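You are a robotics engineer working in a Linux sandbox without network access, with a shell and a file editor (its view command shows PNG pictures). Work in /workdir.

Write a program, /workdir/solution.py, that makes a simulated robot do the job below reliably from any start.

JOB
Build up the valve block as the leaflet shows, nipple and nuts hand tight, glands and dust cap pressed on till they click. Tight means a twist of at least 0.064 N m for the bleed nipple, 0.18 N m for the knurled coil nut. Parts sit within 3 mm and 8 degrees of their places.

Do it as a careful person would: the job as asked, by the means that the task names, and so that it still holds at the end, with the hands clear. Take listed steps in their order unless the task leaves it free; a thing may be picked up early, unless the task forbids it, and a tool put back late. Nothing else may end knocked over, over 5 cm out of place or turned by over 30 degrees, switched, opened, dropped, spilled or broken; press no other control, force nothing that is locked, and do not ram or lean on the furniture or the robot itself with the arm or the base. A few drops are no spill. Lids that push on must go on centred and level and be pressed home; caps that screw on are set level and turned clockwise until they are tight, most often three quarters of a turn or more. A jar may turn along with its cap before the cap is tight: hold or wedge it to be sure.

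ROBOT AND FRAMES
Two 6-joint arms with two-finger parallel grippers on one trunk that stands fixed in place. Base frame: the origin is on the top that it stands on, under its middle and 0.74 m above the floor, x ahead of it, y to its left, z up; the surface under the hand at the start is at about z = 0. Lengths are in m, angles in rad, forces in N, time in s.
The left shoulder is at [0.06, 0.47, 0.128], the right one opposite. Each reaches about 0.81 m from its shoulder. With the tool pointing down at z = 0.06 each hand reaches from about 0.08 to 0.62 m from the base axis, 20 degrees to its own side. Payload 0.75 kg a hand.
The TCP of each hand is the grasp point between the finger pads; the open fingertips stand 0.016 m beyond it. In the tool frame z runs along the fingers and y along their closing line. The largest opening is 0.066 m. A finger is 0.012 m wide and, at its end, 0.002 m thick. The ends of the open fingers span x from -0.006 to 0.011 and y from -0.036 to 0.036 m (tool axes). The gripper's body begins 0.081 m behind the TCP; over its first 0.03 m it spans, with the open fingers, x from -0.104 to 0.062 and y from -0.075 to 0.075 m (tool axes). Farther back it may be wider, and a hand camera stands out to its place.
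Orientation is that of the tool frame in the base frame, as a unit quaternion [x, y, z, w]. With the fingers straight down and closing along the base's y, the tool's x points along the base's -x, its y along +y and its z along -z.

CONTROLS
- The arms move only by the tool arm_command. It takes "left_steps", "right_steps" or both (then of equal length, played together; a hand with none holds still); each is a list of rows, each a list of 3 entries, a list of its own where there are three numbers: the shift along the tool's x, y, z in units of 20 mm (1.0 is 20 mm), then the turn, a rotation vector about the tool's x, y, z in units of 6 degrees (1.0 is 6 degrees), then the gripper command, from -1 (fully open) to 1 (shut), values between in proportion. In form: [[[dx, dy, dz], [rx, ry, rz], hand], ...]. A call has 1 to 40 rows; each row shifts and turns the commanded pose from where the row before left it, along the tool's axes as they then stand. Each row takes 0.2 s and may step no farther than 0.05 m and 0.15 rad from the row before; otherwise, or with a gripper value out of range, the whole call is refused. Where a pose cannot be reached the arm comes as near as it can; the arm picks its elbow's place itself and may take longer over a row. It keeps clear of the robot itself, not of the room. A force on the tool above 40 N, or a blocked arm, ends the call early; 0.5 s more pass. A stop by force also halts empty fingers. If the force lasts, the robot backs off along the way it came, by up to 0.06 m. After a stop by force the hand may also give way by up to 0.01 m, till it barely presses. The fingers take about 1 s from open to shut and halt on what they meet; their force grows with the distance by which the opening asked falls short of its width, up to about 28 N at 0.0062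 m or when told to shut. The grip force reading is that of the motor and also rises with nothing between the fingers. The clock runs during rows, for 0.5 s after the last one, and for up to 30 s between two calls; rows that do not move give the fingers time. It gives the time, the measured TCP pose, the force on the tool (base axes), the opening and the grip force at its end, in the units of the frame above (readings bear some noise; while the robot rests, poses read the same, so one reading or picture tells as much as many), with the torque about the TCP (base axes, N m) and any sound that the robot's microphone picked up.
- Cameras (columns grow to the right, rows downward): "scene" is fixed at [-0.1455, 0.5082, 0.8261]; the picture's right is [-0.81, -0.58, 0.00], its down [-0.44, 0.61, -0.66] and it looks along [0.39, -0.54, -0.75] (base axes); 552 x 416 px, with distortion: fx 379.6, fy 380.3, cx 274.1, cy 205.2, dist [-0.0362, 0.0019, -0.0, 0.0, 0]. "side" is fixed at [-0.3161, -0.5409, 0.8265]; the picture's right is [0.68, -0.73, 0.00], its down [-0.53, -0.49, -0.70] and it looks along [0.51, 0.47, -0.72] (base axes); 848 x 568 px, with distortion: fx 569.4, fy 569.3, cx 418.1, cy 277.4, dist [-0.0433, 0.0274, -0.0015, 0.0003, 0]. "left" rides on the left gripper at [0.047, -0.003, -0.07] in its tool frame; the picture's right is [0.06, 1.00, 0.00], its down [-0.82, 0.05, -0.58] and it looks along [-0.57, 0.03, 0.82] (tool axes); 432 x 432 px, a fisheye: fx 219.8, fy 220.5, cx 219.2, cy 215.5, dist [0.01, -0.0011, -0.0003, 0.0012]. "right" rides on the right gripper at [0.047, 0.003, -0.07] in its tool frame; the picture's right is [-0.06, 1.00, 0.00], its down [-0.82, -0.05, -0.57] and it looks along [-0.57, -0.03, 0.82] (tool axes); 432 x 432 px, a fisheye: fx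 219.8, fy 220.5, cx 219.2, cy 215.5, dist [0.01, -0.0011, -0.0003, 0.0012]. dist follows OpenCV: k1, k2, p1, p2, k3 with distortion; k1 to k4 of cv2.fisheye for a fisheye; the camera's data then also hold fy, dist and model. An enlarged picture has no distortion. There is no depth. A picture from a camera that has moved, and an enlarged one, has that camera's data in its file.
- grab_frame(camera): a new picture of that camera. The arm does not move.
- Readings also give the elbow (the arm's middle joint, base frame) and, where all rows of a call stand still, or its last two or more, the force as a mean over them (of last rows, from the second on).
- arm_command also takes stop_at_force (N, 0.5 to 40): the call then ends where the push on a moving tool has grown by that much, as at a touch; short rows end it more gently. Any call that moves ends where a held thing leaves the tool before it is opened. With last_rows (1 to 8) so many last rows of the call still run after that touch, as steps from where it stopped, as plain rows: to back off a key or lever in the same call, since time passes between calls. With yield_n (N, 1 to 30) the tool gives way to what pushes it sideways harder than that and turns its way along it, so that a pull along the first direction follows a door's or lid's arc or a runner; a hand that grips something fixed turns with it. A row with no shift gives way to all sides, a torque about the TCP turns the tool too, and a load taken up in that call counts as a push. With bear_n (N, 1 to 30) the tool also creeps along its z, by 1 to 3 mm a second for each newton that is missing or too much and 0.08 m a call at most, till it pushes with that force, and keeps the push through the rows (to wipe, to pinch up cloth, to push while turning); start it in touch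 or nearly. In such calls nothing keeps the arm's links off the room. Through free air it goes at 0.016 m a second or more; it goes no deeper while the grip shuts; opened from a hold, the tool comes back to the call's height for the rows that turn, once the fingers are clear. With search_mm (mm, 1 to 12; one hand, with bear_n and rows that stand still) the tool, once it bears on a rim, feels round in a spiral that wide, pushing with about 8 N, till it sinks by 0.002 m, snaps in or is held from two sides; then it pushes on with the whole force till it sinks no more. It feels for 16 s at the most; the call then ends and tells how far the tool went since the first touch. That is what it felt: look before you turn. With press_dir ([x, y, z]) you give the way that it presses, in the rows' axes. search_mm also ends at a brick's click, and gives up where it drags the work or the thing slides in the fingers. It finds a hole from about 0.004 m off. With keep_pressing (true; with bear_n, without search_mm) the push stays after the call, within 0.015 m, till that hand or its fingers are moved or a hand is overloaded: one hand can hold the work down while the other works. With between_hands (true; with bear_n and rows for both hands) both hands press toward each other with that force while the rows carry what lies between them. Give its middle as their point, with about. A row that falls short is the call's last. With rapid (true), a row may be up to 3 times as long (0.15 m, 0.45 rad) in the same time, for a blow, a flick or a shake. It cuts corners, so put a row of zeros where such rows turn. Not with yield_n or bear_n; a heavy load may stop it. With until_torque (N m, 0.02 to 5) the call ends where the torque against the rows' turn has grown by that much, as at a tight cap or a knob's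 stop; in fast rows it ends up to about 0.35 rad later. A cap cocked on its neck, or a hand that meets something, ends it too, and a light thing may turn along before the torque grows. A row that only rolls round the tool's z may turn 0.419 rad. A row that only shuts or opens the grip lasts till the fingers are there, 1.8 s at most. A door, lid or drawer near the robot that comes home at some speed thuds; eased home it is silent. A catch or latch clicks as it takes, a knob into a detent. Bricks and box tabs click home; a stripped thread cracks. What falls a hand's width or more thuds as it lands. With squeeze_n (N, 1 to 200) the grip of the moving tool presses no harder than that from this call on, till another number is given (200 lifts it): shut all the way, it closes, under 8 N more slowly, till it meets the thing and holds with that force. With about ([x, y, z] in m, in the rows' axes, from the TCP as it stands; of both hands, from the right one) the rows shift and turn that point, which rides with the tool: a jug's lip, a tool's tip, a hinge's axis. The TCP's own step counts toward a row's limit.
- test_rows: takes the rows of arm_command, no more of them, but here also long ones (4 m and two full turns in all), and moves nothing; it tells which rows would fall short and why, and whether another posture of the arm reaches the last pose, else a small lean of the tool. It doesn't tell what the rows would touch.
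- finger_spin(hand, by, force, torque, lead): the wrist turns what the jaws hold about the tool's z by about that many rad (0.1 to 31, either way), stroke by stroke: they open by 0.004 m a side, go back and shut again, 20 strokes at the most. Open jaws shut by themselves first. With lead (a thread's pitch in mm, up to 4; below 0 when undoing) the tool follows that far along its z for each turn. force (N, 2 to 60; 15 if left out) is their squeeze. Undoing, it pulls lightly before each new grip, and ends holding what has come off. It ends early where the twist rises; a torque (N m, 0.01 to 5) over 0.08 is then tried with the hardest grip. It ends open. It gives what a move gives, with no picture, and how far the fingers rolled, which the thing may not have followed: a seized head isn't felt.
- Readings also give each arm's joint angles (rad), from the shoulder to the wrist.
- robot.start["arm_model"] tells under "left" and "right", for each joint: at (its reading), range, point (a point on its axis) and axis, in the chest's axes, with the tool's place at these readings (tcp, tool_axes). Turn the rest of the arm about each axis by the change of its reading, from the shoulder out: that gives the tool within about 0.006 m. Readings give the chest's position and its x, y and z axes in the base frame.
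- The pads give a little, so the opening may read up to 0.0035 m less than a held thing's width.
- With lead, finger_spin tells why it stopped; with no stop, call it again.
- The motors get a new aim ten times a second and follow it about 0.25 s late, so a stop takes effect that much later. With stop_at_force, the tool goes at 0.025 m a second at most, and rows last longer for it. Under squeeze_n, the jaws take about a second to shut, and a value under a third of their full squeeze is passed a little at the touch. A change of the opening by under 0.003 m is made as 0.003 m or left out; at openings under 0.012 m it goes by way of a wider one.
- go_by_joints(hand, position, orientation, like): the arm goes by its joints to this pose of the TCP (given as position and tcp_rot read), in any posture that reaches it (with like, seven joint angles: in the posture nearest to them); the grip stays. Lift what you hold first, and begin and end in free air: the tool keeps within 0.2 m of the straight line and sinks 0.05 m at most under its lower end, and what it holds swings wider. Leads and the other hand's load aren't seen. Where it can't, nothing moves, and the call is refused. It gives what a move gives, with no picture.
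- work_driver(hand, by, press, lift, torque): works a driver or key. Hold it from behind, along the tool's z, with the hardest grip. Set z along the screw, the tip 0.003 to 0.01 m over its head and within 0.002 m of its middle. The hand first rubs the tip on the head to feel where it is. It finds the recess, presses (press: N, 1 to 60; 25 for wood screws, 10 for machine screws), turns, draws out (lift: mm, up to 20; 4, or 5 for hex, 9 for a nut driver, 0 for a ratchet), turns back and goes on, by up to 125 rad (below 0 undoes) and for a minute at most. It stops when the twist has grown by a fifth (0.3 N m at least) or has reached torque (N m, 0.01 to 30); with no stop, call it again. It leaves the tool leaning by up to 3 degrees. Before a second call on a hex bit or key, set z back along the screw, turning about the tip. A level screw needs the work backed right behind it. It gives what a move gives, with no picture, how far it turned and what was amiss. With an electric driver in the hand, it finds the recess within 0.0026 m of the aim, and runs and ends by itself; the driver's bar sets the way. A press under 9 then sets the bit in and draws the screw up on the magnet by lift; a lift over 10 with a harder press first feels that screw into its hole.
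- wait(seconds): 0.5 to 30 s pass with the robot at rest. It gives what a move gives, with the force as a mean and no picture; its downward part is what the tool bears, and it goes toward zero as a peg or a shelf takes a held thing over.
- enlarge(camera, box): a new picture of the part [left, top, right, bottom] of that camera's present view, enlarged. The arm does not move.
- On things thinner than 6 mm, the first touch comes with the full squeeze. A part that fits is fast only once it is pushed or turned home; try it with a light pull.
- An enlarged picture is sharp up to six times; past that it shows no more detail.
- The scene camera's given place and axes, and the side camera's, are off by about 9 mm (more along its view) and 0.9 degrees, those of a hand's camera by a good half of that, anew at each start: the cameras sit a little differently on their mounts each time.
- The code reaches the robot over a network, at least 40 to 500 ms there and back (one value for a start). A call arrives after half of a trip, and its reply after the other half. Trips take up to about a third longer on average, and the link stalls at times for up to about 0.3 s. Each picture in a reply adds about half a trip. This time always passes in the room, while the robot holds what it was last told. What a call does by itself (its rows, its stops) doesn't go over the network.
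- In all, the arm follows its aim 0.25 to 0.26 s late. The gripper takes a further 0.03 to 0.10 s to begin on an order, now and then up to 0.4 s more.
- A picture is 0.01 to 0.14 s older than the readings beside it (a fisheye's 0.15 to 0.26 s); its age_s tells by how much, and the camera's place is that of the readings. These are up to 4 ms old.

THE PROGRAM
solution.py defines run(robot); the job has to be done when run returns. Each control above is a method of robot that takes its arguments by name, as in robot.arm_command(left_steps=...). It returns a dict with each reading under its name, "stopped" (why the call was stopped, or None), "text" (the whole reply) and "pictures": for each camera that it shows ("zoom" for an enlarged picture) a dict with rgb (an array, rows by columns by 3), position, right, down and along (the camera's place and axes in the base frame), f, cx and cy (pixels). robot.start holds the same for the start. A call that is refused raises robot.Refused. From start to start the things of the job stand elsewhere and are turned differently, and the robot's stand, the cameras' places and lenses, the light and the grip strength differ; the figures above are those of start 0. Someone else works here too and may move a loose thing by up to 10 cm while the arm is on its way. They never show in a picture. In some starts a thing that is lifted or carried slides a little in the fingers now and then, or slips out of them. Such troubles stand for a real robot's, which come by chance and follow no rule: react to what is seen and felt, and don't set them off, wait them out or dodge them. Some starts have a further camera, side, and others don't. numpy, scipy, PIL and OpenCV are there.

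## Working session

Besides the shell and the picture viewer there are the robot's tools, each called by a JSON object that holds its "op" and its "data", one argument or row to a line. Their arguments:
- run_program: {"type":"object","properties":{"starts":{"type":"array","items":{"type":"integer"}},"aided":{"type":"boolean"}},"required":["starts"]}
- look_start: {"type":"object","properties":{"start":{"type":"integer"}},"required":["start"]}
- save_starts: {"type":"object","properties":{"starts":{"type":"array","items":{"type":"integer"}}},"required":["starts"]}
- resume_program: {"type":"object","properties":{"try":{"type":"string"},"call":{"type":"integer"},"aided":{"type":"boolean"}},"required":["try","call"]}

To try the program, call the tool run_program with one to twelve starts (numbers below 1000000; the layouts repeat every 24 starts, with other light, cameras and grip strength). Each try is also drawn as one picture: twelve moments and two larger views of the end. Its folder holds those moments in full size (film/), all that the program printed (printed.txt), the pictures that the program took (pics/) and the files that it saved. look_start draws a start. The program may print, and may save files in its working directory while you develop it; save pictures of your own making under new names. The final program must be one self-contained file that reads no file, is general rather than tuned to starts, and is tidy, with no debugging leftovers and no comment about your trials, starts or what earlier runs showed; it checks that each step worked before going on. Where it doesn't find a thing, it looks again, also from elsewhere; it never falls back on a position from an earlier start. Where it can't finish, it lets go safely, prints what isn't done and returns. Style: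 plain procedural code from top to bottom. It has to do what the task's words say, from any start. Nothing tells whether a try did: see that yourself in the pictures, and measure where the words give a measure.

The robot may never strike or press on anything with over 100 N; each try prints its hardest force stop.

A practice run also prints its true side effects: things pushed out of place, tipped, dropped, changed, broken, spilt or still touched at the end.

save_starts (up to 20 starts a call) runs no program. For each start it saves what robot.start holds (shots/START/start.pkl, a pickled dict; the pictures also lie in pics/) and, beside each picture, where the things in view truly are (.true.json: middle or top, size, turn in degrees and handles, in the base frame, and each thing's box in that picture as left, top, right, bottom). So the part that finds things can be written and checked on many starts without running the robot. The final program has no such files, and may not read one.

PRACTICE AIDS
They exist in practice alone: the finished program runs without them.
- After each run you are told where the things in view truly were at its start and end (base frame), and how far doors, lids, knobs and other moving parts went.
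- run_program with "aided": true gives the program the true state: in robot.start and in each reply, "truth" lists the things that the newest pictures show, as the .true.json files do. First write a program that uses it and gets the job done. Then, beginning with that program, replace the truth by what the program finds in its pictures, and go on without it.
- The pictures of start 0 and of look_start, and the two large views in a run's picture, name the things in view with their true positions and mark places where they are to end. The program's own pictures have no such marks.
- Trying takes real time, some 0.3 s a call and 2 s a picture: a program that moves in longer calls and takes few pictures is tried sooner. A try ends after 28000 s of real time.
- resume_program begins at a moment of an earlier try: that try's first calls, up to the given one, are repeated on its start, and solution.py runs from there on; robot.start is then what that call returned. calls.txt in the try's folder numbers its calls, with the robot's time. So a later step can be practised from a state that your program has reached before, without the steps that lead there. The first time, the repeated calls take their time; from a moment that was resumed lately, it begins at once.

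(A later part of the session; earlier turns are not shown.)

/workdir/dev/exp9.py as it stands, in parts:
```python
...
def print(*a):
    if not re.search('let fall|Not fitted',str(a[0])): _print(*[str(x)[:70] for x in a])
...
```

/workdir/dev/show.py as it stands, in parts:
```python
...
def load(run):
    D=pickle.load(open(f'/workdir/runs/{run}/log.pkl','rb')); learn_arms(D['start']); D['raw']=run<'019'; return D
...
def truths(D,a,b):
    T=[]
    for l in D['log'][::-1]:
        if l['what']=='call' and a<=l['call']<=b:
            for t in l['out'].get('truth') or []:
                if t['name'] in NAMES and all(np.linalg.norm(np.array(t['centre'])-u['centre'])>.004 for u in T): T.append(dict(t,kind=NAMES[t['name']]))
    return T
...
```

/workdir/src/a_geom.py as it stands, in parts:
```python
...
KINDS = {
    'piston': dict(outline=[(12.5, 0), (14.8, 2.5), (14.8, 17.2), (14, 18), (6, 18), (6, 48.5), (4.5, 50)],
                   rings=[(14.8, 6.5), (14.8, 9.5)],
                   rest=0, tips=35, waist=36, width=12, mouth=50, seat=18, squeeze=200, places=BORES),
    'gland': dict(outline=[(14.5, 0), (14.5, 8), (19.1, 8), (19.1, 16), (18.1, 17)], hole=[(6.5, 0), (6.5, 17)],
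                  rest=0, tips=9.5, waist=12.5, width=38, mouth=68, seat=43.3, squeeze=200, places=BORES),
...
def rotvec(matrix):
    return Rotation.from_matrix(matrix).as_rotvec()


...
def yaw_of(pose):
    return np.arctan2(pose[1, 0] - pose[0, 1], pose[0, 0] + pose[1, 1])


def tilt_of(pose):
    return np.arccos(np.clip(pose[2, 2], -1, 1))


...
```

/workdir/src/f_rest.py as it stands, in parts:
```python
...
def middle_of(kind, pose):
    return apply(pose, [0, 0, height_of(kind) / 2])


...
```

```bash
cd /workdir; cat src/h_check.py; cat dev/wrap.py dev/exp6.py dev/exp9.py; cat dev/show.py; cat mk.sh
```

```text
# ---------------------------------------------------------------- checking a place

def face_points(kind):
    inner, outer, height = np.array(FACES[kind][:3]) * MM
    return np.vstack([circle(0, 0, height, inner + share * (outer - inner), 20)[0] for share in (0.35, 0.55, 0.75)])


def tube_is_empty(picture, tube):
    """Tells whether that part of a tube's inner rim shows which a plunger would hide. tube: its pose."""
    points, directions = circle(0, 0, TUBE_TOP, 0.0055, 48)
    seen = inverse(picture['pose']) @ tube
    far = hidden(points, inverse(seen)[:3, 3], posts_of('plunger', (0, 0, size_of('plunger', 'seat')), -0.0006))
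    return edge_match(picture, seen, (points[far], directions[far])) >= 0.8 * far.sum()


def measure_in_place(picture, block, kind, place, known=False):
    """Looks for a part on the axis of its place. Gives its pose in the block's frame, or None."""
    lens, seat = inverse(picture['pose']) @ block, size_of(kind, 'seat')
    rim = {'piston': BLOCK_TOP, 'gland': BLOCK_TOP, 'nipple': BLOCK_TOP, 'plunger': TUBE_TOP}.get(kind, 0)

    def match(height):
        pose = lens @ upright([*place, height])
        edges = part_model(kind, rim - height, False)(inverse(pose)[:3, 3])
        colour = share_of(picture, FACES[kind][3], apply(block, face_points(kind) + [*place, height]))
        head_start = 0.15 * (kind not in THREADS and abs(height - seat) < 0.002)
        return edge_match(picture, pose, edges) / len(edges[0]) * (0.5 + colour) + head_start

    height = seat if known else max(np.arange(seat - 0.003, size_of(kind, 'mouth') + 0.002, 0.0007), key=match)
    seen = lens @ upright([*place, height])
    if kind in ('nipple', 'coil'):
        seen = best_turn(picture, kind, seen, 0.5 * (kind == 'coil'))
    seen, share = fit(picture, seen, part_model(kind, rim - height), (0.0002, 0.0002, 0.003, 0.002, 0.002, 0.1), (5, 3, 2, 2))
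    colour = share_of(picture, FACES[kind][3], apply(picture['pose'] @ seen, face_points(kind)))
    note('seen', kind=kind, place=place, share=share, colour=colour, match=match(height), local=inverse(lens) @ seen)
    if kind == 'plunger':
        there = not tube_is_empty(picture, block @ upright([*place, 0]))
    else:
        there = known or colour > 0.5 and match(height) > (0.7 if kind == 'coil' else 0.4)
    return inverse(lens) @ seen if there else None


def look_at_place(robot, hand, kind, place, known, yaw=None):
    foot = spot_of(place, size_of(kind, 'seat'))
    travel(robot, hand, viewpoint(hand, foot, max(0.213, foot[2] + height_of(kind) + 0.11), 0.07, yaw), opening=FULLY_OPEN)
    fix_aim(robot, hand)
    cover = extent(kind, upright(foot))
    picture = picture_of_block(robot, hand, place, cover)
    block = block_in(picture, cover)
    note('after', kind=kind, place=place, picture=picture, block=block)
    return block, measure_in_place(picture, block, kind, place, known)


def is_square(seen, middle):
    return abs(wrap(yaw_of(seen) - middle)) < np.radians(5)


def inspect(robot, hand, kind, place, known=False):
    """Looks at a place on the block, from a second side too if the part seems to be missing or turned.

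    Gives the block's pose and that of the part in it, if there is one.
    """
    make_way(robot, hand)
    block, seen = look_at_place(robot, hand, kind, place, known)
    if seen is None or kind == 'coil' and not is_square(seen, COIL_TURN * (not known)):
        first, tool = seen, true_tool(hand)
        yaw = heading_of(tool) - np.copysign(1.6, roll_of(hand, tool))
        block, seen = look_at_place(robot, hand, kind, place, known, yaw)
        if first is not None and seen is not None and abs(wrap(yaw_of(first) - yaw_of(seen))) < 0.25:
            seen = seen @ upright([0, 0, 0], wrap(yaw_of(first) - yaw_of(seen)) / 2)
    return block, seen


def is_home(kind, seen, slack):
    square = kind != 'coil' or is_square(seen, COIL_TURN)
    fast = WORLD['fast'] or kind not in (*THREADS, *CLICKING)
    return square and fast and seen[2, 3] < size_of(kind, 'seat') + slack


# ---------------------------------------------------------------- the job

ATTEMPTS = 10


def persist(robot, step, *arguments):
    """Runs a step, and up to twice more if it meets trouble."""
    for _ in range(2):
        try:
            return step(robot, *arguments)
        except Trouble as trouble:
            print('Once more, since %s' % trouble)
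            note('trouble', kind='persist', why=str(trouble)); checkpoint('trouble')
    return step(robot, *arguments)


def come_free(robot):
    """Frees the working hand and lifts it. A loose part that it still holds is set down on the table."""
    hand, kind = WORLD['busy'], WORLD['kind']
    ease(robot, hand)
    if holding(hand) and WORLD['held'] is not None:
        held, spots = WORLD['held'], free_spots(hand, None)
        rise(robot, hand, 0.03)
        if spots:
            axes = rot_z(bearing(hand, spots[0]) - heading_of(true_tool(hand))) @ true_tool(hand)[:3, :3]
            set_down(robot, hand, kind, held, resting(kind, held, axes, spots[0]), 0.015)
    WORLD['held'] = None
    set_fingers(robot, hand, ARM[hand]['reply'][hand + '_opening'] + SPARE)
    rise(robot, hand, 0.03)


def assemble(robot, kind, place):
    """Fits a part, looks whether it is home and goes on from what is seen till it is."""
    WORLD['kind'], seen, slack = kind, None, 0.0035
    for attempt in range(ATTEMPTS):
        try:
            if seen is None:
                WORLD['fast'], WORLD['turned'] = False, 0.0
                fetch(robot, kind, place)
            elif kind in THREADS:
                tighten(robot, WORLD['busy'], kind, place, block @ seen)
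                slack = 0.005
            else:
                seat_again(robot, kind, place, block @ seen)
                slack = 0.005
        except Trouble as trouble:
            print('%s: %s' % (kind, trouble))
            note('trouble', kind=kind, why=str(trouble)); checkpoint('trouble')
            persist(robot, come_free)
        hand = screwing_hand(kind, place) if kind in THREADS and not WORLD['fast'] else WORLD['busy']
        block, seen = persist(robot, inspect, hand, kind, place)
        if seen is None:
            persist(robot, survey, attempt)
        elif is_home(kind, seen, slack):
            WORLD['fitted'].append((kind, place))
            checkpoint(kind)
            return
    raise Trouble('the %s could not be fitted' % kind)


def true_up_coil(robot, place):
    """Looks whether a nut has taken its coil too far round. If so, turns the coil back and tightens the nut anew."""
    for _ in range(3):
        block, seen = persist(robot, inspect, WORLD['busy'], 'coil', place, True)
        if abs(yaw_of(seen)) < np.radians(6.5) and WORLD['fast']:
            return
        try:
            WORLD['fast'], WORLD['turned'] = False, THREADS['nut']['turn']
            if abs(yaw_of(seen)) > np.radians(4):
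                seat_again(robot, 'coil', place, block @ seen)
            block, seen = inspect(robot, screwing_hand('nut', place), 'nut', place, True)
            tighten(robot, WORLD['busy'], 'nut', place, block @ seen)
        except Trouble as trouble:
            print('coil: %s' % trouble)
            note('trouble', kind='coil', why=str(trouble)); checkpoint('trouble')
            persist(robot, come_free)
    print('Not sure: a coil may stand turned, or its nut may be loose.')


def build_up(robot):
    for hand in HANDS:
        fix_aim(robot, hand)
    for hand in HANDS:
        persist(robot, calibrate_hand, hand)
    for attempt in range(3):
        if any(missing_of(kind) for kind in KINDS):
            persist(robot, survey, attempt)
    checkpoint('survey')
    for kind in KINDS:
        for place in KINDS[kind]['places']:
            assemble(robot, kind, place)
            if kind == 'nut':
                true_up_coil(robot, place)


def run(robot):
    learn_arms(robot.start)
    WORLD.clear()
    WORLD.update(parts=[], racks=[], decoys=[], fitted=[], views=[], leaflet=upright([0, 0.13, 0]),
                 busy='right', kind=None, held=None, clicked=False)
    try:
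        try:
            build_up(robot)
        except Exception as trouble:
            print('Giving up: %s' % trouble)
            note('fatal', text=traceback.format_exc()); checkpoint('failed')
            persist(robot, come_free)
        persist(robot, park, WORLD['busy'])
    except (Trouble, robot.Refused) as trouble:
        print('The hand could not be taken aside: %s' % trouble)
    undone = [kind for kind in KINDS for place in KINDS[kind]['places'] if (kind, place) not in WORLD['fitted']]
    print('Not fitted: %s.' % ', '.join(undone) if undone else 'All parts are fitted.')
import pickle, time, traceback
np.set_printoptions(precision=2, suppress=True, linewidth=200)
LOG = []
def slim(p): return {k: v for k, v in p.items() if k not in ('soft', 'edges', 'fingers', 'colours')}
def note(what, **k):
    if 'picture' in k: k['picture'] = slim(k['picture'])
    LOG.append(dict(what=what, call=CALLS[0], fitted=list(WORLD.get('fitted', [])), **k))
CALLS = [0]
class Spy:
    def __init__(s, r): s.r = r; s.start = r.start; s.Refused = r.Refused
    def __getattr__(s, name):
        def f(**k):
            try: out = getattr(s.r, name)(**k)
            except s.Refused as e:
                LOG.append(dict(what='refused', name=name, args=k, text=str(e), call=CALLS[0])); raise
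            CALLS[0] += 1
            LOG.append(dict(what='call', name=name, call=CALLS[0], args={a: (len(b) if a.endswith('steps') else b) for a, b in k.items()}, out={a: b for a, b in out.items() if a != 'pictures'},
                            aim={h: ARM[h]['aim'] for h in ARM}))
            return out
        return f
def checkpoint(tag):
    LOG.append(dict(what='state', tag=tag, call=CALLS[0], state=pickle.dumps(({h: {k: v for k, v in a.items() if k != 'lens'} for h, a in ARM.items()}, {k: v for k, v in WORLD.items() if k != 'usual'}))))
    if tag == 'survey': LOG[-1]['usual'] = {k: (v * 255).astype(np.uint8) for k, v in WORLD['usual'].items()}
def dump(robot):
    pickle.dump(dict(log=LOG, start=robot.start), open('log.pkl', 'wb'))
def restore(robot):
    import base64, zlib
    S=pickle.loads(zlib.decompress(base64.b85decode(STATES)))
    def gap(s):
        if 'left_joint angles' in robot.start: return sum(np.abs(np.array(robot.start[h+'_joint angles'])[JOINTS]-s[0][h]['q']).sum() for h in HANDS)
        C=camera_pose(robot.start['pictures']['zoom']); ARM.update(s[0])
        return min(np.abs(forward(h,s[0][h]['q'])[0]@s[0][h]['mount']-C).sum() for h in HANDS)
    A,W,X=min(S,key=gap); ARM.update(A); WORLD.update(W); WORLD['usual']={k:v/np.float32(255) for k,v in W['usual'].items()}
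    for h in HANDS: ARM[h]['lens']['rgb']=np.zeros((432,432,3),np.uint8)
    return X
def truth_near(reply,place,name):
    c=[t for t in reply.get('truth') or [] if name in t['name'] and np.hypot(t['centre'][0]-place[0],t['centre'][1]-place[1])<.02]
    return c[0] if c else None
_run=run
def run(robot):
    robot=Spy(robot)
    try: _run(robot)
    except Exception: print(traceback.format_exc()[-500:])
    finally: dump(robot)
    for l in LOG:
        if l['what']=='fatal' and 'Trouble:' not in l['text']: print(l['text'][-500:])
SLIP=dict(rows=None)
_play=play
def play(robot,hand,aims,opening=None,**options):
    arm=ARM[hand]
    if SLIP['rows'] is not None and WORLD['held'] is not None and holding(hand) and opening is None:
        passed=rows_for(hand,aims)[1]
        if len(passed)>SLIP['rows']:
            n=SLIP['rows']; SLIP['rows']=None; w=arm['reply'][hand+'_opening']
            if n: _play(robot,hand,passed[:n])
            _play(robot,hand,passed[n:n+3],w+.007); _play(robot,hand,[arm['aim']],0); arm['unsure']=True
            raise Trouble('let fall')
        SLIP['rows']-=len(passed)
    return _play(robot,hand,aims,opening,**options)
def build_up(robot):
    rng=np.random.default_rng(int(abs(robot.start['left_position'][0]*1e5+robot.start['right_position'][1]*1e6))+SEED)
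    for hand in HANDS: fix_aim(robot,hand)
    for hand in HANDS: calibrate_hand(robot,hand)
    survey(robot,0); checkpoint('survey'); tube=TUBES[rng.integers(3)]; bore=BORES[rng.integers(2)]
    for kind in TEST:
        place=bore if kind in('piston','gland') else PORTS[0] if kind in('nipple','cap') else tube
        if kind=='cap' and ('nipple',place) not in WORLD['fitted'] or kind=='nut' and ('coil',place) not in WORLD['fitted']: continue
        SLIP['rows']=int(rng.integers(6,30))
        try: assemble(robot,kind,place)
        except Trouble as e:
            print(CALLS[0],e); checkpoint('failed'); WORLD['parts']=[p for p in WORLD['parts'] if not p.get('fell')]; WORLD['fitted'].append((kind,(9,9)))
SEED=0; TEST=list(KINDS)
_print=print
def print(*a):
    if not re.search('let fall|Not fitted',str(a[0])): _print(*[str(x)[:70] for x in a])
_run=run
def run(robot):
    robot=Spy(robot)
    try: _run(robot)
    except Exception: _print(traceback.format_exc()[-500:])
    finally: dump(robot)
    for l in LOG:
        if l['what']=='fatal' and 'Trouble:' not in l['text']: _print(l['text'][-500:])
ATTEMPTS=5
import pickle,sys,re,glob
for f in sorted(glob.glob('/workdir/src/*.py')): exec(open(f).read())
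np.set_printoptions(precision=1,suppress=True,linewidth=220)
def load(run):
    D=pickle.load(open(f'/workdir/runs/{run}/log.pkl','rb')); learn_arms(D['start']); D['raw']=run<'019'; return D
NAMES={'piston':'piston','piston gland':'gland','bleed nipple':'nipple','dust cap':'cap','valve plunger':'plunger','coil seal':'seal','solenoid coil':'coil','knurled coil nut':'nut'}
def note(*a,**k): pass
def state_at(D,call):
    l=[l for l in D['log'] if l['what']=='state' and l['call']>=call]; l=l[0] if l else [l for l in D['log'] if l['what']=='state'][-1]
    A,W=pickle.loads(l['state']); WORLD.clear(); WORLD.update(W)
    for h in A: ARM[h].update(A[h])
def full(D,l):
    """a logged picture with its layers"""
    p=dict(l['picture']); c=[c for c in D['log'] if c['what']=='call' and c['call']<=l['call']]
    hand=[x for x in c if x['name']=='enlarge'][-1]['args']['camera']; gap=[x for x in c if hand+'_opening' in x['out']][-1]['out'][hand+'_opening']
    if D['raw']: p['rgb']=np.where(p['rgb'].min(axis=2,keepdims=True)>245,255,np.clip(p['rgb']*ARM[hand]['gains'],0,255)).astype(np.uint8)
    p['soft']=cv2.GaussianBlur(np.sqrt(p['rgb'].astype(np.float32))*16,(0,0),0.9); p['fingers']=np.zeros(p['rgb'].shape[:2],np.uint8)
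    for side in (1,-1):
        px=np.clip(project(p,apply(inverse(true_mount(hand)),finger_outline(gap)*[1,side,1])),-9000,9000); cv2.fillConvexPoly(p['fingers'],cv2.convexHull(px.astype(np.int32)),1)
    return p
def truths(D,a,b):
    T=[]
    for l in D['log'][::-1]:
        if l['what']=='call' and a<=l['call']<=b:
            for t in l['out'].get('truth') or []:
                if t['name'] in NAMES and all(np.linalg.norm(np.array(t['centre'])-u['centre'])>.004 for u in T): T.append(dict(t,kind=NAMES[t['name']]))
    return T
def extra(t):
    keep=[l for l in t.split('\n') if l and not re.match(r'(clock|left_|right_|chest|left joints allow|right joints allow)',l)]
    return ' | '.join(keep)
def show(run,verbose=False,a=0,b=9999):
    D=load(run); last=None
    for l in D['log']:
        w=l['what']
        if w=='call' and l['name'] not in('enlarge','test_rows'):
            o=l['out']; h=l['args'].get('hand') or [k for k in l['args'] if k.endswith('steps')][0][:-6] if l['name']!='wait' else 'left'; last=(o,h)
        if not a<=l['call']<=b: continue
        if w=='call':
            if l['name'] in('enlarge','test_rows'): continue
            x=extra(o['text'])
            if verbose: print(l['call'],'%.0f'%o['clock'],l['name'][:3],list(l['args'].values()) if l['name']=='arm_command' else '',np.array(o[h+'_position'])*1000,np.array(o[h+'_force']),'%.2f'%o[h+'_wrist_torque'][2],'%.1f %.0f'%(o[h+'_opening']*1000,o[h+'_finger_force']),x)
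            elif x: print(l['call'],l['name'],x)
        elif w in('survey','state','shiver','found','after') or w=='twist' and not verbose: 
            if w=='state': print(l['call'],'---',l['tag'])
        else:
            s=[]
            for k,v in l.items():
                if k in('what','call','fitted','picture','sunk','before','now','foot','mount','hand') or k=='pose' and w!='look' and w!='check': continue
                if isinstance(v,np.ndarray) and v.shape==(4,4): v=np.r_[v[:3,3]*1000,np.degrees(rotvec(v[:3,:3]))] if k!='held' else v[:3,3]*1000
                elif isinstance(v,np.ndarray): v=v*1000
                elif isinstance(v,float): v='%.1f'%(v*1000) if k in('width','to','z','low') else '%.2f'%v
                s.append('%s=%s'%(k,v))
            if w in('lower','bear','enter') and last: s.append('F=%s'%np.array(last[0][last[1]+'_force']))
            print(l['call'],w,*s)
if __name__=='__main__':
    a=sys.argv[1:]; show(a[0],len(a)>1 and a[1]=='v',*map(int,a[2:]))
#!/bin/bash
cd /workdir; cat src/*.py dev/wrap.py dev/$1.py > solution.py; python3 -m py_compile solution.py
```

```bash
cd /workdir; cat > dev/rec.py <<'E'
import sys
from show import *
run=sys.argv[1]; want=sys.argv[2:]
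D=load(run); cur=None; lastT=None
KS=list(KINDS)
for l in D['log']:
    w=l['what']
    k=l.get('kind')
    if w in('plan','look','there','rest','trouble','seen','stray','candidate','found','grip','held'):
        if w=='found':
            print(l['call'],'FOUND',[(p['kind'],(p['pose'][:3,3]*1000).round().astype(int).tolist(),'fell'*bool(p.get('fell'))) for p in l['parts'] if p['kind'] in want])
            print('    truth',[(t['kind'],(np.array(t['centre'])*1000).round().astype(int).tolist(),t.get('tilt')) for t in truths(D,l['call']-30,l['call']) if t['kind'] in want])
            continue
        if k not in want: continue
        if w=='plan': print(l['call'],'plan',k,l['hand'],'move' if 'spot' in l else 'fit','cost %.1f'%l['cost'],'lean %.2f'%np.arccos(-l['take'][2,2]),'take',(l['take'][:3,3]*1000).round())
        elif w=='look': print(l['call'],'look',k,(l['foot']*1000).round(),(l['pose'][:3,3]*1000).round(),'%.2f'%l['share'])
        elif w=='there': print(l['call'],'there',l['shift']*1000,'%.2f'%l['bare'])
        elif w=='rest': print(l['call'],'rest',k,(middle_of(k,l['pose'])*1000).round(),'tilt %.0f'%np.degrees(tilt_of(l['pose'])),'c %.2f e %.2f'%(l['colours'],l['edges']),'T',[((np.array(t['centre'])*1000).round().astype(int).tolist(),t.get('tilt')) for t in truths(D,l['call']-8,l['call']) if t['kind']==k and np.linalg.norm(t['centre'][:2]-l['pose'][:2,3])<.06])
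        elif w=='trouble': print(l['call'],'TROUBLE',k,l['why'])
        elif w=='seen': print(l['call'],'seen',k,'share %.2f colour %.2f match %.2f'%(l['share'],l['colour'],l['match']),'z %.1f yaw %.0f'%(l['local'][2,3]*1000,np.degrees(yaw_of(l['local']))))
        elif w=='stray': print(l['call'],'stray',k,(l['spot']*1000).round(),'%.2f'%l['match'])
        elif w=='candidate' : print(l['call'],'cand',k,(l['foot']*1000).round(),'%.2f %.2f'%(l['match'],l['share']))
        elif w=='grip': print(l['call'],'grip %.1f'%(l['width']*1000))
        elif w=='held': print(l['call'],'held %.2f'%l['share'],(l['change'][:3,3]*1000),np.degrees(rotvec(l['change'][:3,:3])))
    if w=='state' and l['tag'] in want+['failed']: print(l['call'],'---',l['tag'])
E
cd dev; python3 rec.py 021_start36 nipple; python3 rec.py 021_start37 nipple
```

```text
69 cand nipple [ -14. -160.   21.] 0.54 0.83
69 FOUND [('nipple', [-14, -162, 21], '')]
    truth [('nipple', [-9, -161, 37], 0)]
154 --- failed
207 cand nipple [ -16. -162.   21.] 0.53 0.81
207 FOUND [('nipple', [-14, -162, 21], '')]
    truth [('nipple', [-9, -161, 37], 0)]
361 cand nipple [ -13. -160.   21.] 0.57 0.89
361 FOUND [('nipple', [-14, -161, 21], '')]
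    truth [('nipple', [-9, -161, 37], 0)]
529 cand nipple [ -14. -160.   21.] 0.52 0.88
529 FOUND [('nipple', [-14, -161, 21], '')]
    truth [('nipple', [-9, -161, 37], 0)]
678 cand nipple [ -14. -160.   21.] 0.48 0.87
678 FOUND [('nipple', [-14, -161, 21], '')]
    truth [('nipple', [-9, -161, 37], 0)]
848 cand nipple [ -14. -160.   21.] 0.44 0.89
848 FOUND [('nipple', [-14, -161, 21], '')]
    truth [('nipple', [-9, -161, 37], 0)]
848 --- failed
851 plan nipple right fit cost 1.3 lean 0.00 take [ -14. -158.   48.]
854 look nipple [ -14. -161.   21.] [ -15. -161.   24.] 0.76
856 plan nipple right fit cost 0.8 lean 0.00 take [ -14. -158.   48.]
858 there [0.  0.9] 0.00
860 grip 13.3
864 TROUBLE nipple let fall
872 seen nipple share 0.32 colour 0.00 match 0.11 z 36.4 yaw 10
875 seen nipple share 0.25 colour 0.00 match 0.11 z 37.2 yaw 26
900 cand nipple [ -13. -166.   21.] 0.51 0.37
900 FOUND [('nipple', [-15, -166, 21], '')]
    truth [('nipple', [136, 45, 66], 0)]
903 plan nipple right fit cost 1.3 lean 0.00 take [ -17. -163.   48.]
906 look nipple [ -15. -166.   21.] [ -14. -164.   21.] 0.14
906 TROUBLE nipple it is not where it was
912 seen nipple share 0.23 colour 0.00 match 0.08 z 45.5 yaw 15
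915 seen nipple share 0.28 colour 0.00 match 0.09 z 36.4 yaw 10
940 cand nipple [ -16. -162.   21.] 0.40 0.46
940 FOUND [('nipple', [-16, -161, 21], '')]
    truth [('nipple', [136, 45, 66], 0)]
943 plan nipple right fit cost 1.2 lean 0.00 take [ -16. -158.   48.]
946 look nipple [ -16. -161.   21.] [ -17. -164.   21.] 0.18
946 TROUBLE nipple it is not where it was
952 seen nipple share 0.22 colour 0.00 match 0.12 z 48.4 yaw 14
955 seen nipple share 0.22 colour 0.00 match 0.09 z 36.5 yaw 6
980 cand nipple [ -13. -159.   21.] 0.49 0.43
980 FOUND [('nipple', [-16, -159, 21], '')]
    truth [('nipple', [136, 45, 66], 0)]
983 plan nipple right fit cost 1.1 lean 0.00 take [ -17. -156.   48.]
986 look nipple [ -16. -159.   21.] [ -13. -163.   21.] 0.11
986 TROUBLE nipple it is not where it was
992 seen nipple share 0.24 colour 0.00 match 0.08 z 36.5 yaw 15
995 seen nipple share 0.20 colour 0.00 match 0.08 z 36.4 yaw 8
1020 cand nipple [ -16. -165.   21.] 0.43 0.52
1020 FOUND [('nipple', [-14, -164, 21], '')]
    truth [('nipple', [136, 45, 66], 0)]
1023 plan nipple right fit cost 1.3 lean 0.00 take [ -14. -161.   48.]
1026 look nipple [ -14. -164.   21.] [ -17. -165.   21.] 0.16
1026 TROUBLE nipple it is not where it was
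1032 seen nipple share 0.26 colour 0.00 match 0.12 z 48.1 yaw 26
1035 seen nipple share 0.28 colour 0.00 match 0.10 z 36.5 yaw -23
1060 cand nipple [ -13. -159.   21.] 0.45 0.49
1060 FOUND [('nipple', [-18, -159, 21], '')]
    truth [('nipple', [136, 45, 66], 0)]
1060 --- failed
1112 FOUND []
    truth [('nipple', [136, 45, 66], 0)]
1200 FOUND []
    truth [('nipple', [136, 45, 66], 0)]
1287 FOUND []
    truth [('nipple', [136, 45, 66], 0)]
1378 FOUND []
    truth [('nipple', [136, 45, 66], 0)]
1419 FOUND []
    truth [('nipple', [136, 45, 66], 0)]
1460 FOUND []
    truth [('nipple', [136, 45, 66], 0)]
1501 FOUND []
    truth [('nipple', [136, 45, 66], 0)]
1543 FOUND []
    truth [('nipple', [136, 45, 66], 0)]
1543 --- failed
69 cand nipple [328. 102.  21.] 0.48 0.61
69 FOUND [('nipple', [324, 105, 21], '')]
    truth [('nipple', [323, 106, 37], 0)]
120 cand nipple [328. 104.  21.] 0.51 0.57
120 FOUND [('nipple', [327, 107, 21], '')]
    truth [('nipple', [323, 106, 37], 0)]
180 cand nipple [329. 101.  21.] 0.48 0.71
180 FOUND [('nipple', [329, 101, 21], '')]
    truth [('nipple', [323, 106, 37], 0)]
261 plan nipple left fit cost 0.8 lean 0.00 take [330.  98.  48.]
264 look nipple [329. 101.  21.] [328. 103.  24.] 0.69
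266 plan nipple left fit cost 0.9 lean 0.00 take [327. 100.  48.]
270 there [0.1 1.3] 0.00
273 grip 13.1
277 TROUBLE nipple let fall
285 seen nipple share 0.16 colour 0.00 match 0.08 z 36.4 yaw -2
288 seen nipple share 0.18 colour 0.00 match 0.08 z 42.6 yaw -7
313 cand nipple [322. 104.  21.] 0.63 0.48
313 FOUND [('nipple', [316, 104, 21], '')]
    truth [('nipple', [254, 51, 7], 90)]
316 plan nipple left fit cost 1.1 lean 0.00 take [315. 101.  48.]
319 look nipple [316. 104.  21.] [330. 106.  20.] 0.14
319 TROUBLE nipple it is not where it was
325 seen nipple share 0.16 colour 0.00 match 0.10 z 36.4 yaw 3
328 seen nipple share 0.14 colour 0.00 match 0.08 z 42.8 yaw -9
353 cand nipple [322. 104.  21.] 0.77 0.39
353 FOUND [('nipple', [318, 105, 21], '')]
    truth [('nipple', [254, 51, 7], 90)]
356 plan nipple left fit cost 1.3 lean 0.00 take [316. 103.  48.]
359 look nipple [318. 105.  21.] [328. 106.  21.] 0.16
359 TROUBLE nipple it is not where it was
365 seen nipple share 0.17 colour 0.00 match 0.09 z 43.1 yaw 11
368 seen nipple share 0.15 colour 0.00 match 0.07 z 42.7 yaw -7
393 cand nipple [323. 101.  21.] 0.70 0.45
393 FOUND [('nipple', [317, 99, 21], '')]
    truth [('nipple', [254, 51, 7], 90)]
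396 plan nipple left fit cost 1.1 lean 0.00 take [315.  97.  48.]
399 look nipple [317.  99.  21.] [328. 106.  21.] 0.13
399 TROUBLE nipple it is not where it was
405 seen nipple share 0.18 colour 0.00 match 0.08 z 43.7 yaw 8
408 seen nipple share 0.16 colour 0.00 match 0.08 z 43.2 yaw -24
433 cand nipple [322. 107.  21.] 0.61 0.42
433 FOUND [('nipple', [318, 105, 21], '')]
    truth [('nipple', [254, 51, 7], 90)]
436 plan nipple left fit cost 1.1 lean 0.00 take [317. 102.  48.]
439 look nipple [318. 105.  21.] [327. 107.  20.] 0.14
439 TROUBLE nipple it is not where it was
445 seen nipple share 0.14 colour 0.00 match 0.11 z 37.5 yaw 7
448 seen nipple share 0.13 colour 0.00 match 0.07 z 42.7 yaw -10
473 cand nipple [322. 102.  21.] 0.80 0.43
473 FOUND [('nipple', [314, 102, 21], '')]
    truth [('nipple', [254, 51, 7], 90)]
473 --- failed
554 FOUND []
    truth [('nipple', [254, 51, 7], 90)]
611 FOUND []
    truth [('nipple', [254, 51, 7], 90)]
667 FOUND []
    truth [('nipple', [254, 51, 7], 90)]
723 FOUND []
    truth [('nipple', [254, 51, 7], 90)]
780 FOUND []
    truth [('nipple', [254, 51, 7], 90)]
780 --- failed
832 FOUND []
    truth [('nipple', [254, 51, 7], 90)]
873 FOUND []
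    truth [('nipple', [254, 51, 7], 90)]
915 FOUND []
    truth [('nipple', [254, 51, 7], 90)]
956 FOUND []
    truth [('nipple', [254, 51, 7], 90)]
998 FOUND []
    truth [('nipple', [254, 51, 7], 90)]
998 --- failed
```

```bash
cd /workdir/dev; python3 rec.py 021_start52 nipple plunger coil | grep -v "^[0-9]* cand" | grep -v "^    truth \[('nipple', \[[-0-9, ]*37\], 0)" | cut -c1-230 | awk 'NR>6' | head -90
```

```text
249 plan nipple left fit cost 1.4 lean 0.00 take [248.  80.  48.]
252 look nipple [249.  82.  21.] [249.  83.  24.] 0.71
254 plan nipple left fit cost 1.4 lean 0.00 take [248.  81.  48.]
256 there [-0.3  0.5] 0.00
258 grip 12.9
262 TROUBLE nipple let fall
270 seen nipple share 0.21 colour 0.00 match 0.11 z 43.4 yaw 11
273 seen nipple share 0.16 colour 0.00 match 0.07 z 42.2 yaw -18
298 FOUND [('coil', [162, -196, 0], ''), ('coil', [172, -335, 0], ''), ('coil', [146, -266, 0], ''), ('plunger', [232, 160, 12], ''), ('plunger', [222, 199, 12], ''), ('plunger', [238, 121, 12], ''), ('nipple', [255, 97, 21], '')]
    truth [('plunger', [219, 199, 35], 0), ('coil', [163, -198, 20], 0), ('plunger', [229, 160, 35], 0), ('coil', [148, -265, 20], 0), ('plunger', [238, 121, 35], 0), ('coil', [172, -336, 20], 0), ('nipple', [253, 84, 37], 90)]
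301 plan nipple left fit cost 1.8 lean 0.00 take [257.  94.  48.]
304 look nipple [255.  97.  21.] [258.  97.  20.] 0.15
304 TROUBLE nipple it is not where it was
310 seen nipple share 0.15 colour 0.00 match 0.07 z 43.0 yaw 20
313 seen nipple share 0.21 colour 0.02 match 0.08 z 36.5 yaw 27
338 FOUND [('coil', [164, -195, 0], ''), ('coil', [148, -265, 0], ''), ('coil', [172, -335, 0], ''), ('plunger', [222, 198, 12], ''), ('plunger', [232, 158, 12], ''), ('plunger', [237, 122, 12], ''), ('nipple', [254, 94, 21], '')]
    truth [('plunger', [219, 199, 35], 0), ('coil', [163, -198, 20], 0), ('plunger', [229, 160, 35], 0), ('coil', [148, -265, 20], 0), ('plunger', [238, 121, 35], 0), ('coil', [172, -336, 20], 0), ('nipple', [253, 84, 37], 90)]
341 plan nipple left fit cost 1.8 lean 0.00 take [254.  91.  48.]
344 look nipple [254.  94.  21.] [259.  97.  20.] 0.15
344 TROUBLE nipple it is not where it was
350 seen nipple share 0.16 colour 0.00 match 0.07 z 48.5 yaw -17
353 seen nipple share 0.22 colour 0.00 match 0.07 z 42.7 yaw 12
378 FOUND [('coil', [163, -196, 0], ''), ('coil', [148, -266, 0], ''), ('coil', [172, -336, 0], ''), ('plunger', [240, 120, 12], ''), ('plunger', [230, 159, 12], ''), ('plunger', [220, 200, 12], ''), ('nipple', [256, 86, 21], '')]
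    truth [('plunger', [219, 199, 35], 0), ('coil', [163, -198, 20], 0), ('plunger', [229, 160, 35], 0), ('coil', [148, -265, 20], 0), ('plunger', [238, 121, 35], 0), ('coil', [172, -336, 20], 0), ('nipple', [253, 84, 37], 90)]
381 plan nipple left fit cost 1.9 lean 0.00 take [255.  83.  48.]
384 look nipple [256.  86.  21.] [260.  97.  20.] 0.18
384 TROUBLE nipple it is not where it was
390 seen nipple share 0.21 colour 0.07 match 0.11 z 37.1 yaw 2
393 seen nipple share 0.15 colour 0.00 match 0.08 z 42.7 yaw -27
418 FOUND [('coil', [163, -196, 0], ''), ('coil', [149, -266, 0], ''), ('coil', [170, -337, 0], ''), ('plunger', [242, 120, 12], ''), ('plunger', [219, 199, 12], ''), ('plunger', [231, 161, 12], ''), ('nipple', [251, 84, 21], '')]
    truth [('plunger', [219, 199, 35], 0), ('coil', [163, -198, 20], 0), ('plunger', [229, 160, 35], 0), ('coil', [148, -265, 20], 0), ('plunger', [238, 121, 35], 0), ('coil', [172, -336, 20], 0), ('nipple', [253, 84, 37], 90)]
421 plan nipple left fit cost 1.8 lean 0.00 take [250.  82.  48.]
424 look nipple [251.  84.  21.] [254.  85.  21.] 0.22
424 TROUBLE nipple it is not where it was
430 seen nipple share 0.15 colour 0.13 match 0.11 z 37.2 yaw -30
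433 seen nipple share 0.19 colour 0.00 match 0.07 z 44.6 yaw -2
458 FOUND [('coil', [163, -195, 0], ''), ('coil', [148, -265, 0], ''), ('coil', [170, -338, 0], ''), ('plunger', [232, 158, 12], ''), ('plunger', [219, 201, 12], ''), ('plunger', [240, 123, 12], ''), ('nipple', [243, 78, 21], '')]
    truth [('plunger', [219, 199, 35], 0), ('coil', [163, -198, 20], 0), ('plunger', [229, 160, 35], 0), ('coil', [148, -265, 20], 0), ('plunger', [238, 121, 35], 0), ('coil', [172, -336, 20], 0), ('nipple', [253, 84, 37], 90)]
458 --- failed
461 plan plunger left fit cost 0.5 lean 0.00 take [221. 198.  62.]
464 look plunger [219. 201.  12.] [219. 200.  14.] 0.78
466 plan plunger left fit cost 0.0 lean 0.00 take [221. 197.  62.]
469 there [0.4 0.7] 0.00
471 grip 9.0
474 held 0.66 [0.7 0.8 0.2] [0.6 0.9 0. ]
478 TROUBLE plunger let fall
478 TROUBLE plunger let fall
486 seen plunger share 0.34 colour 1.00 match 0.59 z 71.2 yaw -0
489 seen plunger share 0.40 colour 0.07 match 0.25 z 62.7 yaw 0
514 FOUND [('coil', [162, -196, 0], ''), ('coil', [146, -267, 0], ''), ('coil', [172, -335, 0], ''), ('plunger', [231, 160, 12], ''), ('plunger', [241, 121, 12], ''), ('plunger', [253, 84, 12], '')]
    truth [('plunger', [163, 10, 55], 90), ('coil', [163, -198, 20], 0), ('plunger', [228, 160, 35], 0), ('coil', [148, -265, 20], 0), ('plunger', [238, 121, 35], 0), ('coil', [172, -336, 20], 0), ('nipple', [252, 84, 37], 90)]
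517 plan plunger left fit cost 0.6 lean 0.00 take [242. 118.  62.]
520 look plunger [241. 121.  12.] [239. 122.  13.] 0.90
522 plan plunger left fit cost 0.1 lean 0.00 take [239. 119.  62.]
525 there [-0.3 -1.4] 0.00
527 grip 8.8
530 held 0.62 [0.2 0.9 0.2] [0.1 0.9 0. ]
550 seen plunger share 0.87 colour 1.00 match 1.29 z 67.2 yaw -0
550 --- plunger
576 plan coil right fit cost 1.1 lean 0.00 take [ 160. -193.   38.]
579 look coil [ 162. -196.    0.] [ 161. -195.    0.] 0.79
581 plan coil right fit cost 1.0 lean 0.00 take [ 160. -192.   38.]
583 there [0.  1.2] 0.03
585 grip 37.1
588 held 0.62 [ 1.4 -0.1  0.2] [-0.1  0.4  1. ]
592 TROUBLE coil let fall
592 TROUBLE coil let fall
600 seen coil share 0.63 colour 0.90 match 1.18 z 54.2 yaw 2
600 --- coil
652 FOUND [('coil', [172, -335, 0], ''), ('coil', [147, -267, 0], ''), ('plunger', [230, 159, 12], ''), ('plunger', [253, 82, 12], '')]
    truth [('plunger', [163, 10, 55], 90), ('coil', [205, -13, 75], 0), ('plunger', [228, 160, 35], 0), ('coil', [148, -265, 20], 0), ('plunger', [200, -15, 89], 1), ('coil', [172, -336, 20], 0), ('nipple', [252, 84, 37], 90)]
```

```bash
cd /workdir/dev; python3 rec.py 021_start55 nipple | cut -c1-200 | grep -v " cand" | tail -n +7 | head -60;  python3 rec.py 021_start36 piston | cut -c1-200 | head -50
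```

```text
197 plan nipple right fit cost 0.8 lean 0.00 take [  77. -144.   48.]
200 there [-0.9  0.6] 0.00
202 grip 12.9
206 TROUBLE nipple let fall
214 seen nipple share 0.26 colour 0.00 match 0.12 z 36.6 yaw 2
217 seen nipple share 0.25 colour 0.00 match 0.09 z 45.4 yaw -32
242 FOUND [('nipple', [81, -125, 21], '')]
    truth [('nipple', [77, -134, 46], 0)]
245 plan nipple right fit cost 1.0 lean 0.00 take [  83. -122.   48.]
248 look nipple [  81. -125.   21.] [  83. -132.   21.] 0.35
250 plan nipple right fit cost 0.5 lean 0.00 take [  84. -130.   48.]
252 there [-0.6  4.2] 0.00
254 grip 12.9
257 held 0.34 [ 3.5 -0.2 -0.2] [0.2 6.7 0.6]
271 held 0.33 [0.1 0.1 0. ] [-0.2  0.3  0.4]
287 held 0.29 [ 0.1 -0.   0. ] [-0.1  0.7  0. ]
302 held 0.27 [ 0.  -0.1 -0. ] [-0.  -0.1 -0.7]
317 held 0.27 [ 0.1 -0.1 -0. ] [-0.1  0.1 -0.3]
331 held 0.33 [ 0.5  0.1 -2. ] [-0.  -0.   0.5]
344 TROUBLE nipple it would not go in
357 seen nipple share 0.19 colour 0.00 match 0.10 z 48.7 yaw -1
360 seen nipple share 0.21 colour 0.00 match 0.10 z 45.1 yaw -31
385 FOUND [('nipple', [74, -179, 21], '')]
    truth [('nipple', [299, -269, 7], 90)]
388 plan nipple right fit cost 1.8 lean 0.00 take [  75. -176.   48.]
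391 look nipple [  74. -179.   21.] [  75. -186.   22.] 0.25
393 plan nipple right fit cost 1.2 lean 0.00 take [  76. -183.   48.]
395 there [-0.6 -4.5] 0.00
395 TROUBLE nipple it has been moved
401 seen nipple share 0.23 colour 0.00 match 0.09 z 48.5 yaw -18
404 seen nipple share 0.25 colour 0.00 match 0.10 z 45.4 yaw 17
429 stray nipple [ 305. -270.    0.] 0.67
429 FOUND [('nipple', [305, -270, 0], 'fell')]
    truth [('nipple', [299, -269, 7], 90)]
437 rest nipple [ 305. -266.    7.] tilt 90 c 0.63 e 0.42 T [([299, -269, 7], 90)]
439 plan nipple right move cost 13.0 lean 0.00 take [ 306. -264.   19.]
441 plan nipple right move cost 13.0 lean 0.00 take [ 306. -264.   19.]
445 there [-0.7  1.2] 0.02
447 grip 14.8
449 held 0.48 [-1.4 -0.5  0.2] [ 0.3 -0.9 -0.9]
454 TROUBLE nipple stopped in row 2 (right hand): the force on the tool passed its limit at 40 N (the readings are from after the stop); the commanded pose is now the measured one
469 seen nipple share 0.19 colour 0.00 match 0.10 z 48.7 yaw -3
472 seen nipple share 0.22 colour 0.00 match 0.10 z 36.6 yaw -20
497 FOUND [('nipple', [76, -148, 21], '')]
    truth [('nipple', [271, -268, 7], 90)]
500 plan nipple right fit cost 1.0 lean 0.00 take [  76. -145.   48.]
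503 look nipple [  76. -148.   21.] [  75. -150.   21.] 0.12
503 TROUBLE nipple it is not where it was
509 seen nipple share 0.16 colour 0.00 match 0.09 z 48.3 yaw -4
512 seen nipple share 0.25 colour 0.00 match 0.11 z 37.4 yaw -16
537 FOUND [('nipple', [71, -146, 21], '')]
    truth [('nipple', [271, -268, 7], 90)]
537 --- failed
592 FOUND []
    truth [('nipple', [271, -268, 7], 90)]
642 FOUND []
    truth [('nipple', [271, -268, 7], 90)]
690 FOUND []
    truth [('nipple', [271, -268, 7], 90)]
735 FOUND []
69 cand piston [272. -91.   0.] 0.62 0.85
69 cand piston [ 242. -238.    0.] 0.56 0.79
69 FOUND [('piston', [275, -90, 0], ''), ('piston', [243, -239, 0], '')]
    truth [('piston', [279, -90, 25], 0), ('piston', [248, -237, 25], 0)]
72 plan piston right fit cost 0.7 lean 0.00 take [278. -90.  51.]
75 look piston [275. -90.   0.] [274. -91.   1.] 0.75
77 plan piston right fit cost 0.2 lean 0.00 take [277. -90.  51.]
81 there [0.6 0.2] 0.02
83 grip 10.9
86 held 0.84 [ 0.1 -0.  -1.7] [0.2 0.3 0. ]
90 TROUBLE piston let fall
90 TROUBLE piston let fall
98 seen piston share 0.27 colour 0.93 match 0.65 z 43.3 yaw 0
100 plan piston right fit cost 0.2 lean 0.00 take [148. -40.  95.]
108 TROUBLE piston the fingers missed it
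114 seen piston share 0.31 colour 0.88 match 0.71 z 39.1 yaw 0
116 plan piston right fit cost 0.2 lean 0.00 take [148. -40.  90.]
121 TROUBLE piston the fingers missed it
127 seen piston share 0.30 colour 0.95 match 0.72 z 39.5 yaw 0
129 plan piston right fit cost 0.2 lean 0.00 take [147. -39.  91.]
135 TROUBLE piston the fingers missed it
141 seen piston share 0.32 colour 0.92 match 0.77 z 39.2 yaw 0
143 plan piston right fit cost 0.2 lean 0.00 take [148. -40.  90.]
148 TROUBLE piston the fingers missed it
154 seen piston share 0.28 colour 0.88 match 0.73 z 39.1 yaw 0
154 --- failed
207 cand piston [ 244. -238.    0.] 0.57 0.80
207 FOUND [('piston', [244, -240, 0], '')]
    truth [('piston', [158, -33, 67], 47), ('piston', [248, -237, 25], 0)]
361 cand piston [ 244. -238.    0.] 0.68 0.80
361 FOUND [('piston', [243, -239, 0], '')]
    truth [('piston', [162, -33, 61], 70), ('piston', [248, -237, 25], 0)]
529 cand piston [ 244. -240.    0.] 0.68 0.97
529 FOUND [('piston', [244, -239, 0], '')]
    truth [('piston', [162, -33, 60], 73), ('piston', [248, -237, 25], 0)]
678 cand piston [ 244. -238.    0.] 0.58 0.76
678 FOUND [('piston', [243, -240, 0], '')]
    truth [('piston', [162, -33, 60], 75), ('piston', [248, -237, 25], 0)]
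848 cand piston [ 244. -240.    0.] 0.68 0.87
848 FOUND [('piston', [243, -239, 0], '')]
    truth [('piston', [162, -33, 60], 74), ('piston', [248, -237, 25], 0)]
848 --- failed
900 cand piston [ 242. -240.    0.] 0.57 0.85
900 FOUND [('piston', [244, -238, 0], '')]
    truth [('piston', [162, -33, 60], 74), ('piston', [248, -237, 25], 0)]
940 cand piston [ 244. -240.    0.] 0.62 0.84
940 FOUND [('piston', [244, -238, 0], '')]
    truth [('piston', [162, -33, 60], 74), ('piston', [248, -237, 25], 0)]
980 cand piston [ 244. -240.    0.] 0.71 0.83
980 FOUND [('piston', [243, -240, 0], '')]
```

```bash
cd /workdir/dev; cat > slips.py <<'E'
import glob,pickle,sys,numpy as np,os
np.set_printoptions(precision=0,suppress=True)
for d in sorted(glob.glob('/workdir/runs/*')):
    r=d.split('/')[-1]
    if r<'013' or not os.path.exists(d+'/log.pkl') or (len(sys.argv)>1 and not r.startswith(tuple(sys.argv[1:]))): continue
    try: L=pickle.load(open(d+'/log.pkl','rb'))['log']
    except Exception as e: continue
    g=None;n=0;clock=0
    for i,l in enumerate(L):
        if l['what']=='call' and 'clock' in l['out']: clock=l['out']['clock']
        if l['what']=='grip': g=(l.get('kind'),clock); n+=1
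        if l['what']=='call' and 'left the tool' in str(l['out'].get('stopped')):
            o=l['out']; h=[k for k in l['args'] if k.endswith('steps')]; h=h[0][:-6] if h else l['args'].get('hand')
            print(r,'call',l['call'],'grip#',n,g and g[0],'t %.0f'%clock,'dt %.1f'%(clock-g[1] if g else -1),np.array(o[h+'_position'])*1000)
E
python3 slips.py
```

```text
013_start0 call 7757 grip# 10 seal t 1305 dt 50.3 [197.  44. 120.]
013_start0 call 7821 grip# 11 seal t 1398 dt 46.3 [202.  42. 102.]
013_start3 call 3309 grip# 16 nut t 1458 dt 4.8 [141. 167. 149.]
015_start3 call 652 grip# 11 seal t 1159 dt 121.3 [103. -86.  97.]
015_start3 call 972 grip# 14 seal t 1754 dt 10.1 [109. -89. 134.]
015_start3 call 1089 grip# 15 seal t 1963 dt 146.8 [ 11. 317.  81.]
015_start6 call 668 grip# 16 coil t 1294 dt 2.5 [ 198. -197.   70.]
015_start8 call 532 grip# 12 seal t 965 dt 68.8 [202. -81. 134.]
017_start7 call 286 grip# 3 coil t 518 dt 5.3 [296.  69. 181.]
018_start34 call 181 grip# 4 gland t 347 dt 2.4 [119. 276.  54.]
018_start34 call 239 grip# 5 gland t 468 dt 4.7 [114. 273. 139.]
021_start37 call 144 grip# 2 piston t 274 dt 13.3 [327. 355.  81.]
021_start51 call 281 grip# 6 gland t 533 dt 3.9 [ 244. -236.   98.]
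021_start57 call 259 grip# 5 gland t 524 dt 2.6 [259. 264.  58.]
021_start59 call 1212 grip# 12 coil t 2007 dt 2.7 [ 365. -115.   64.]
```

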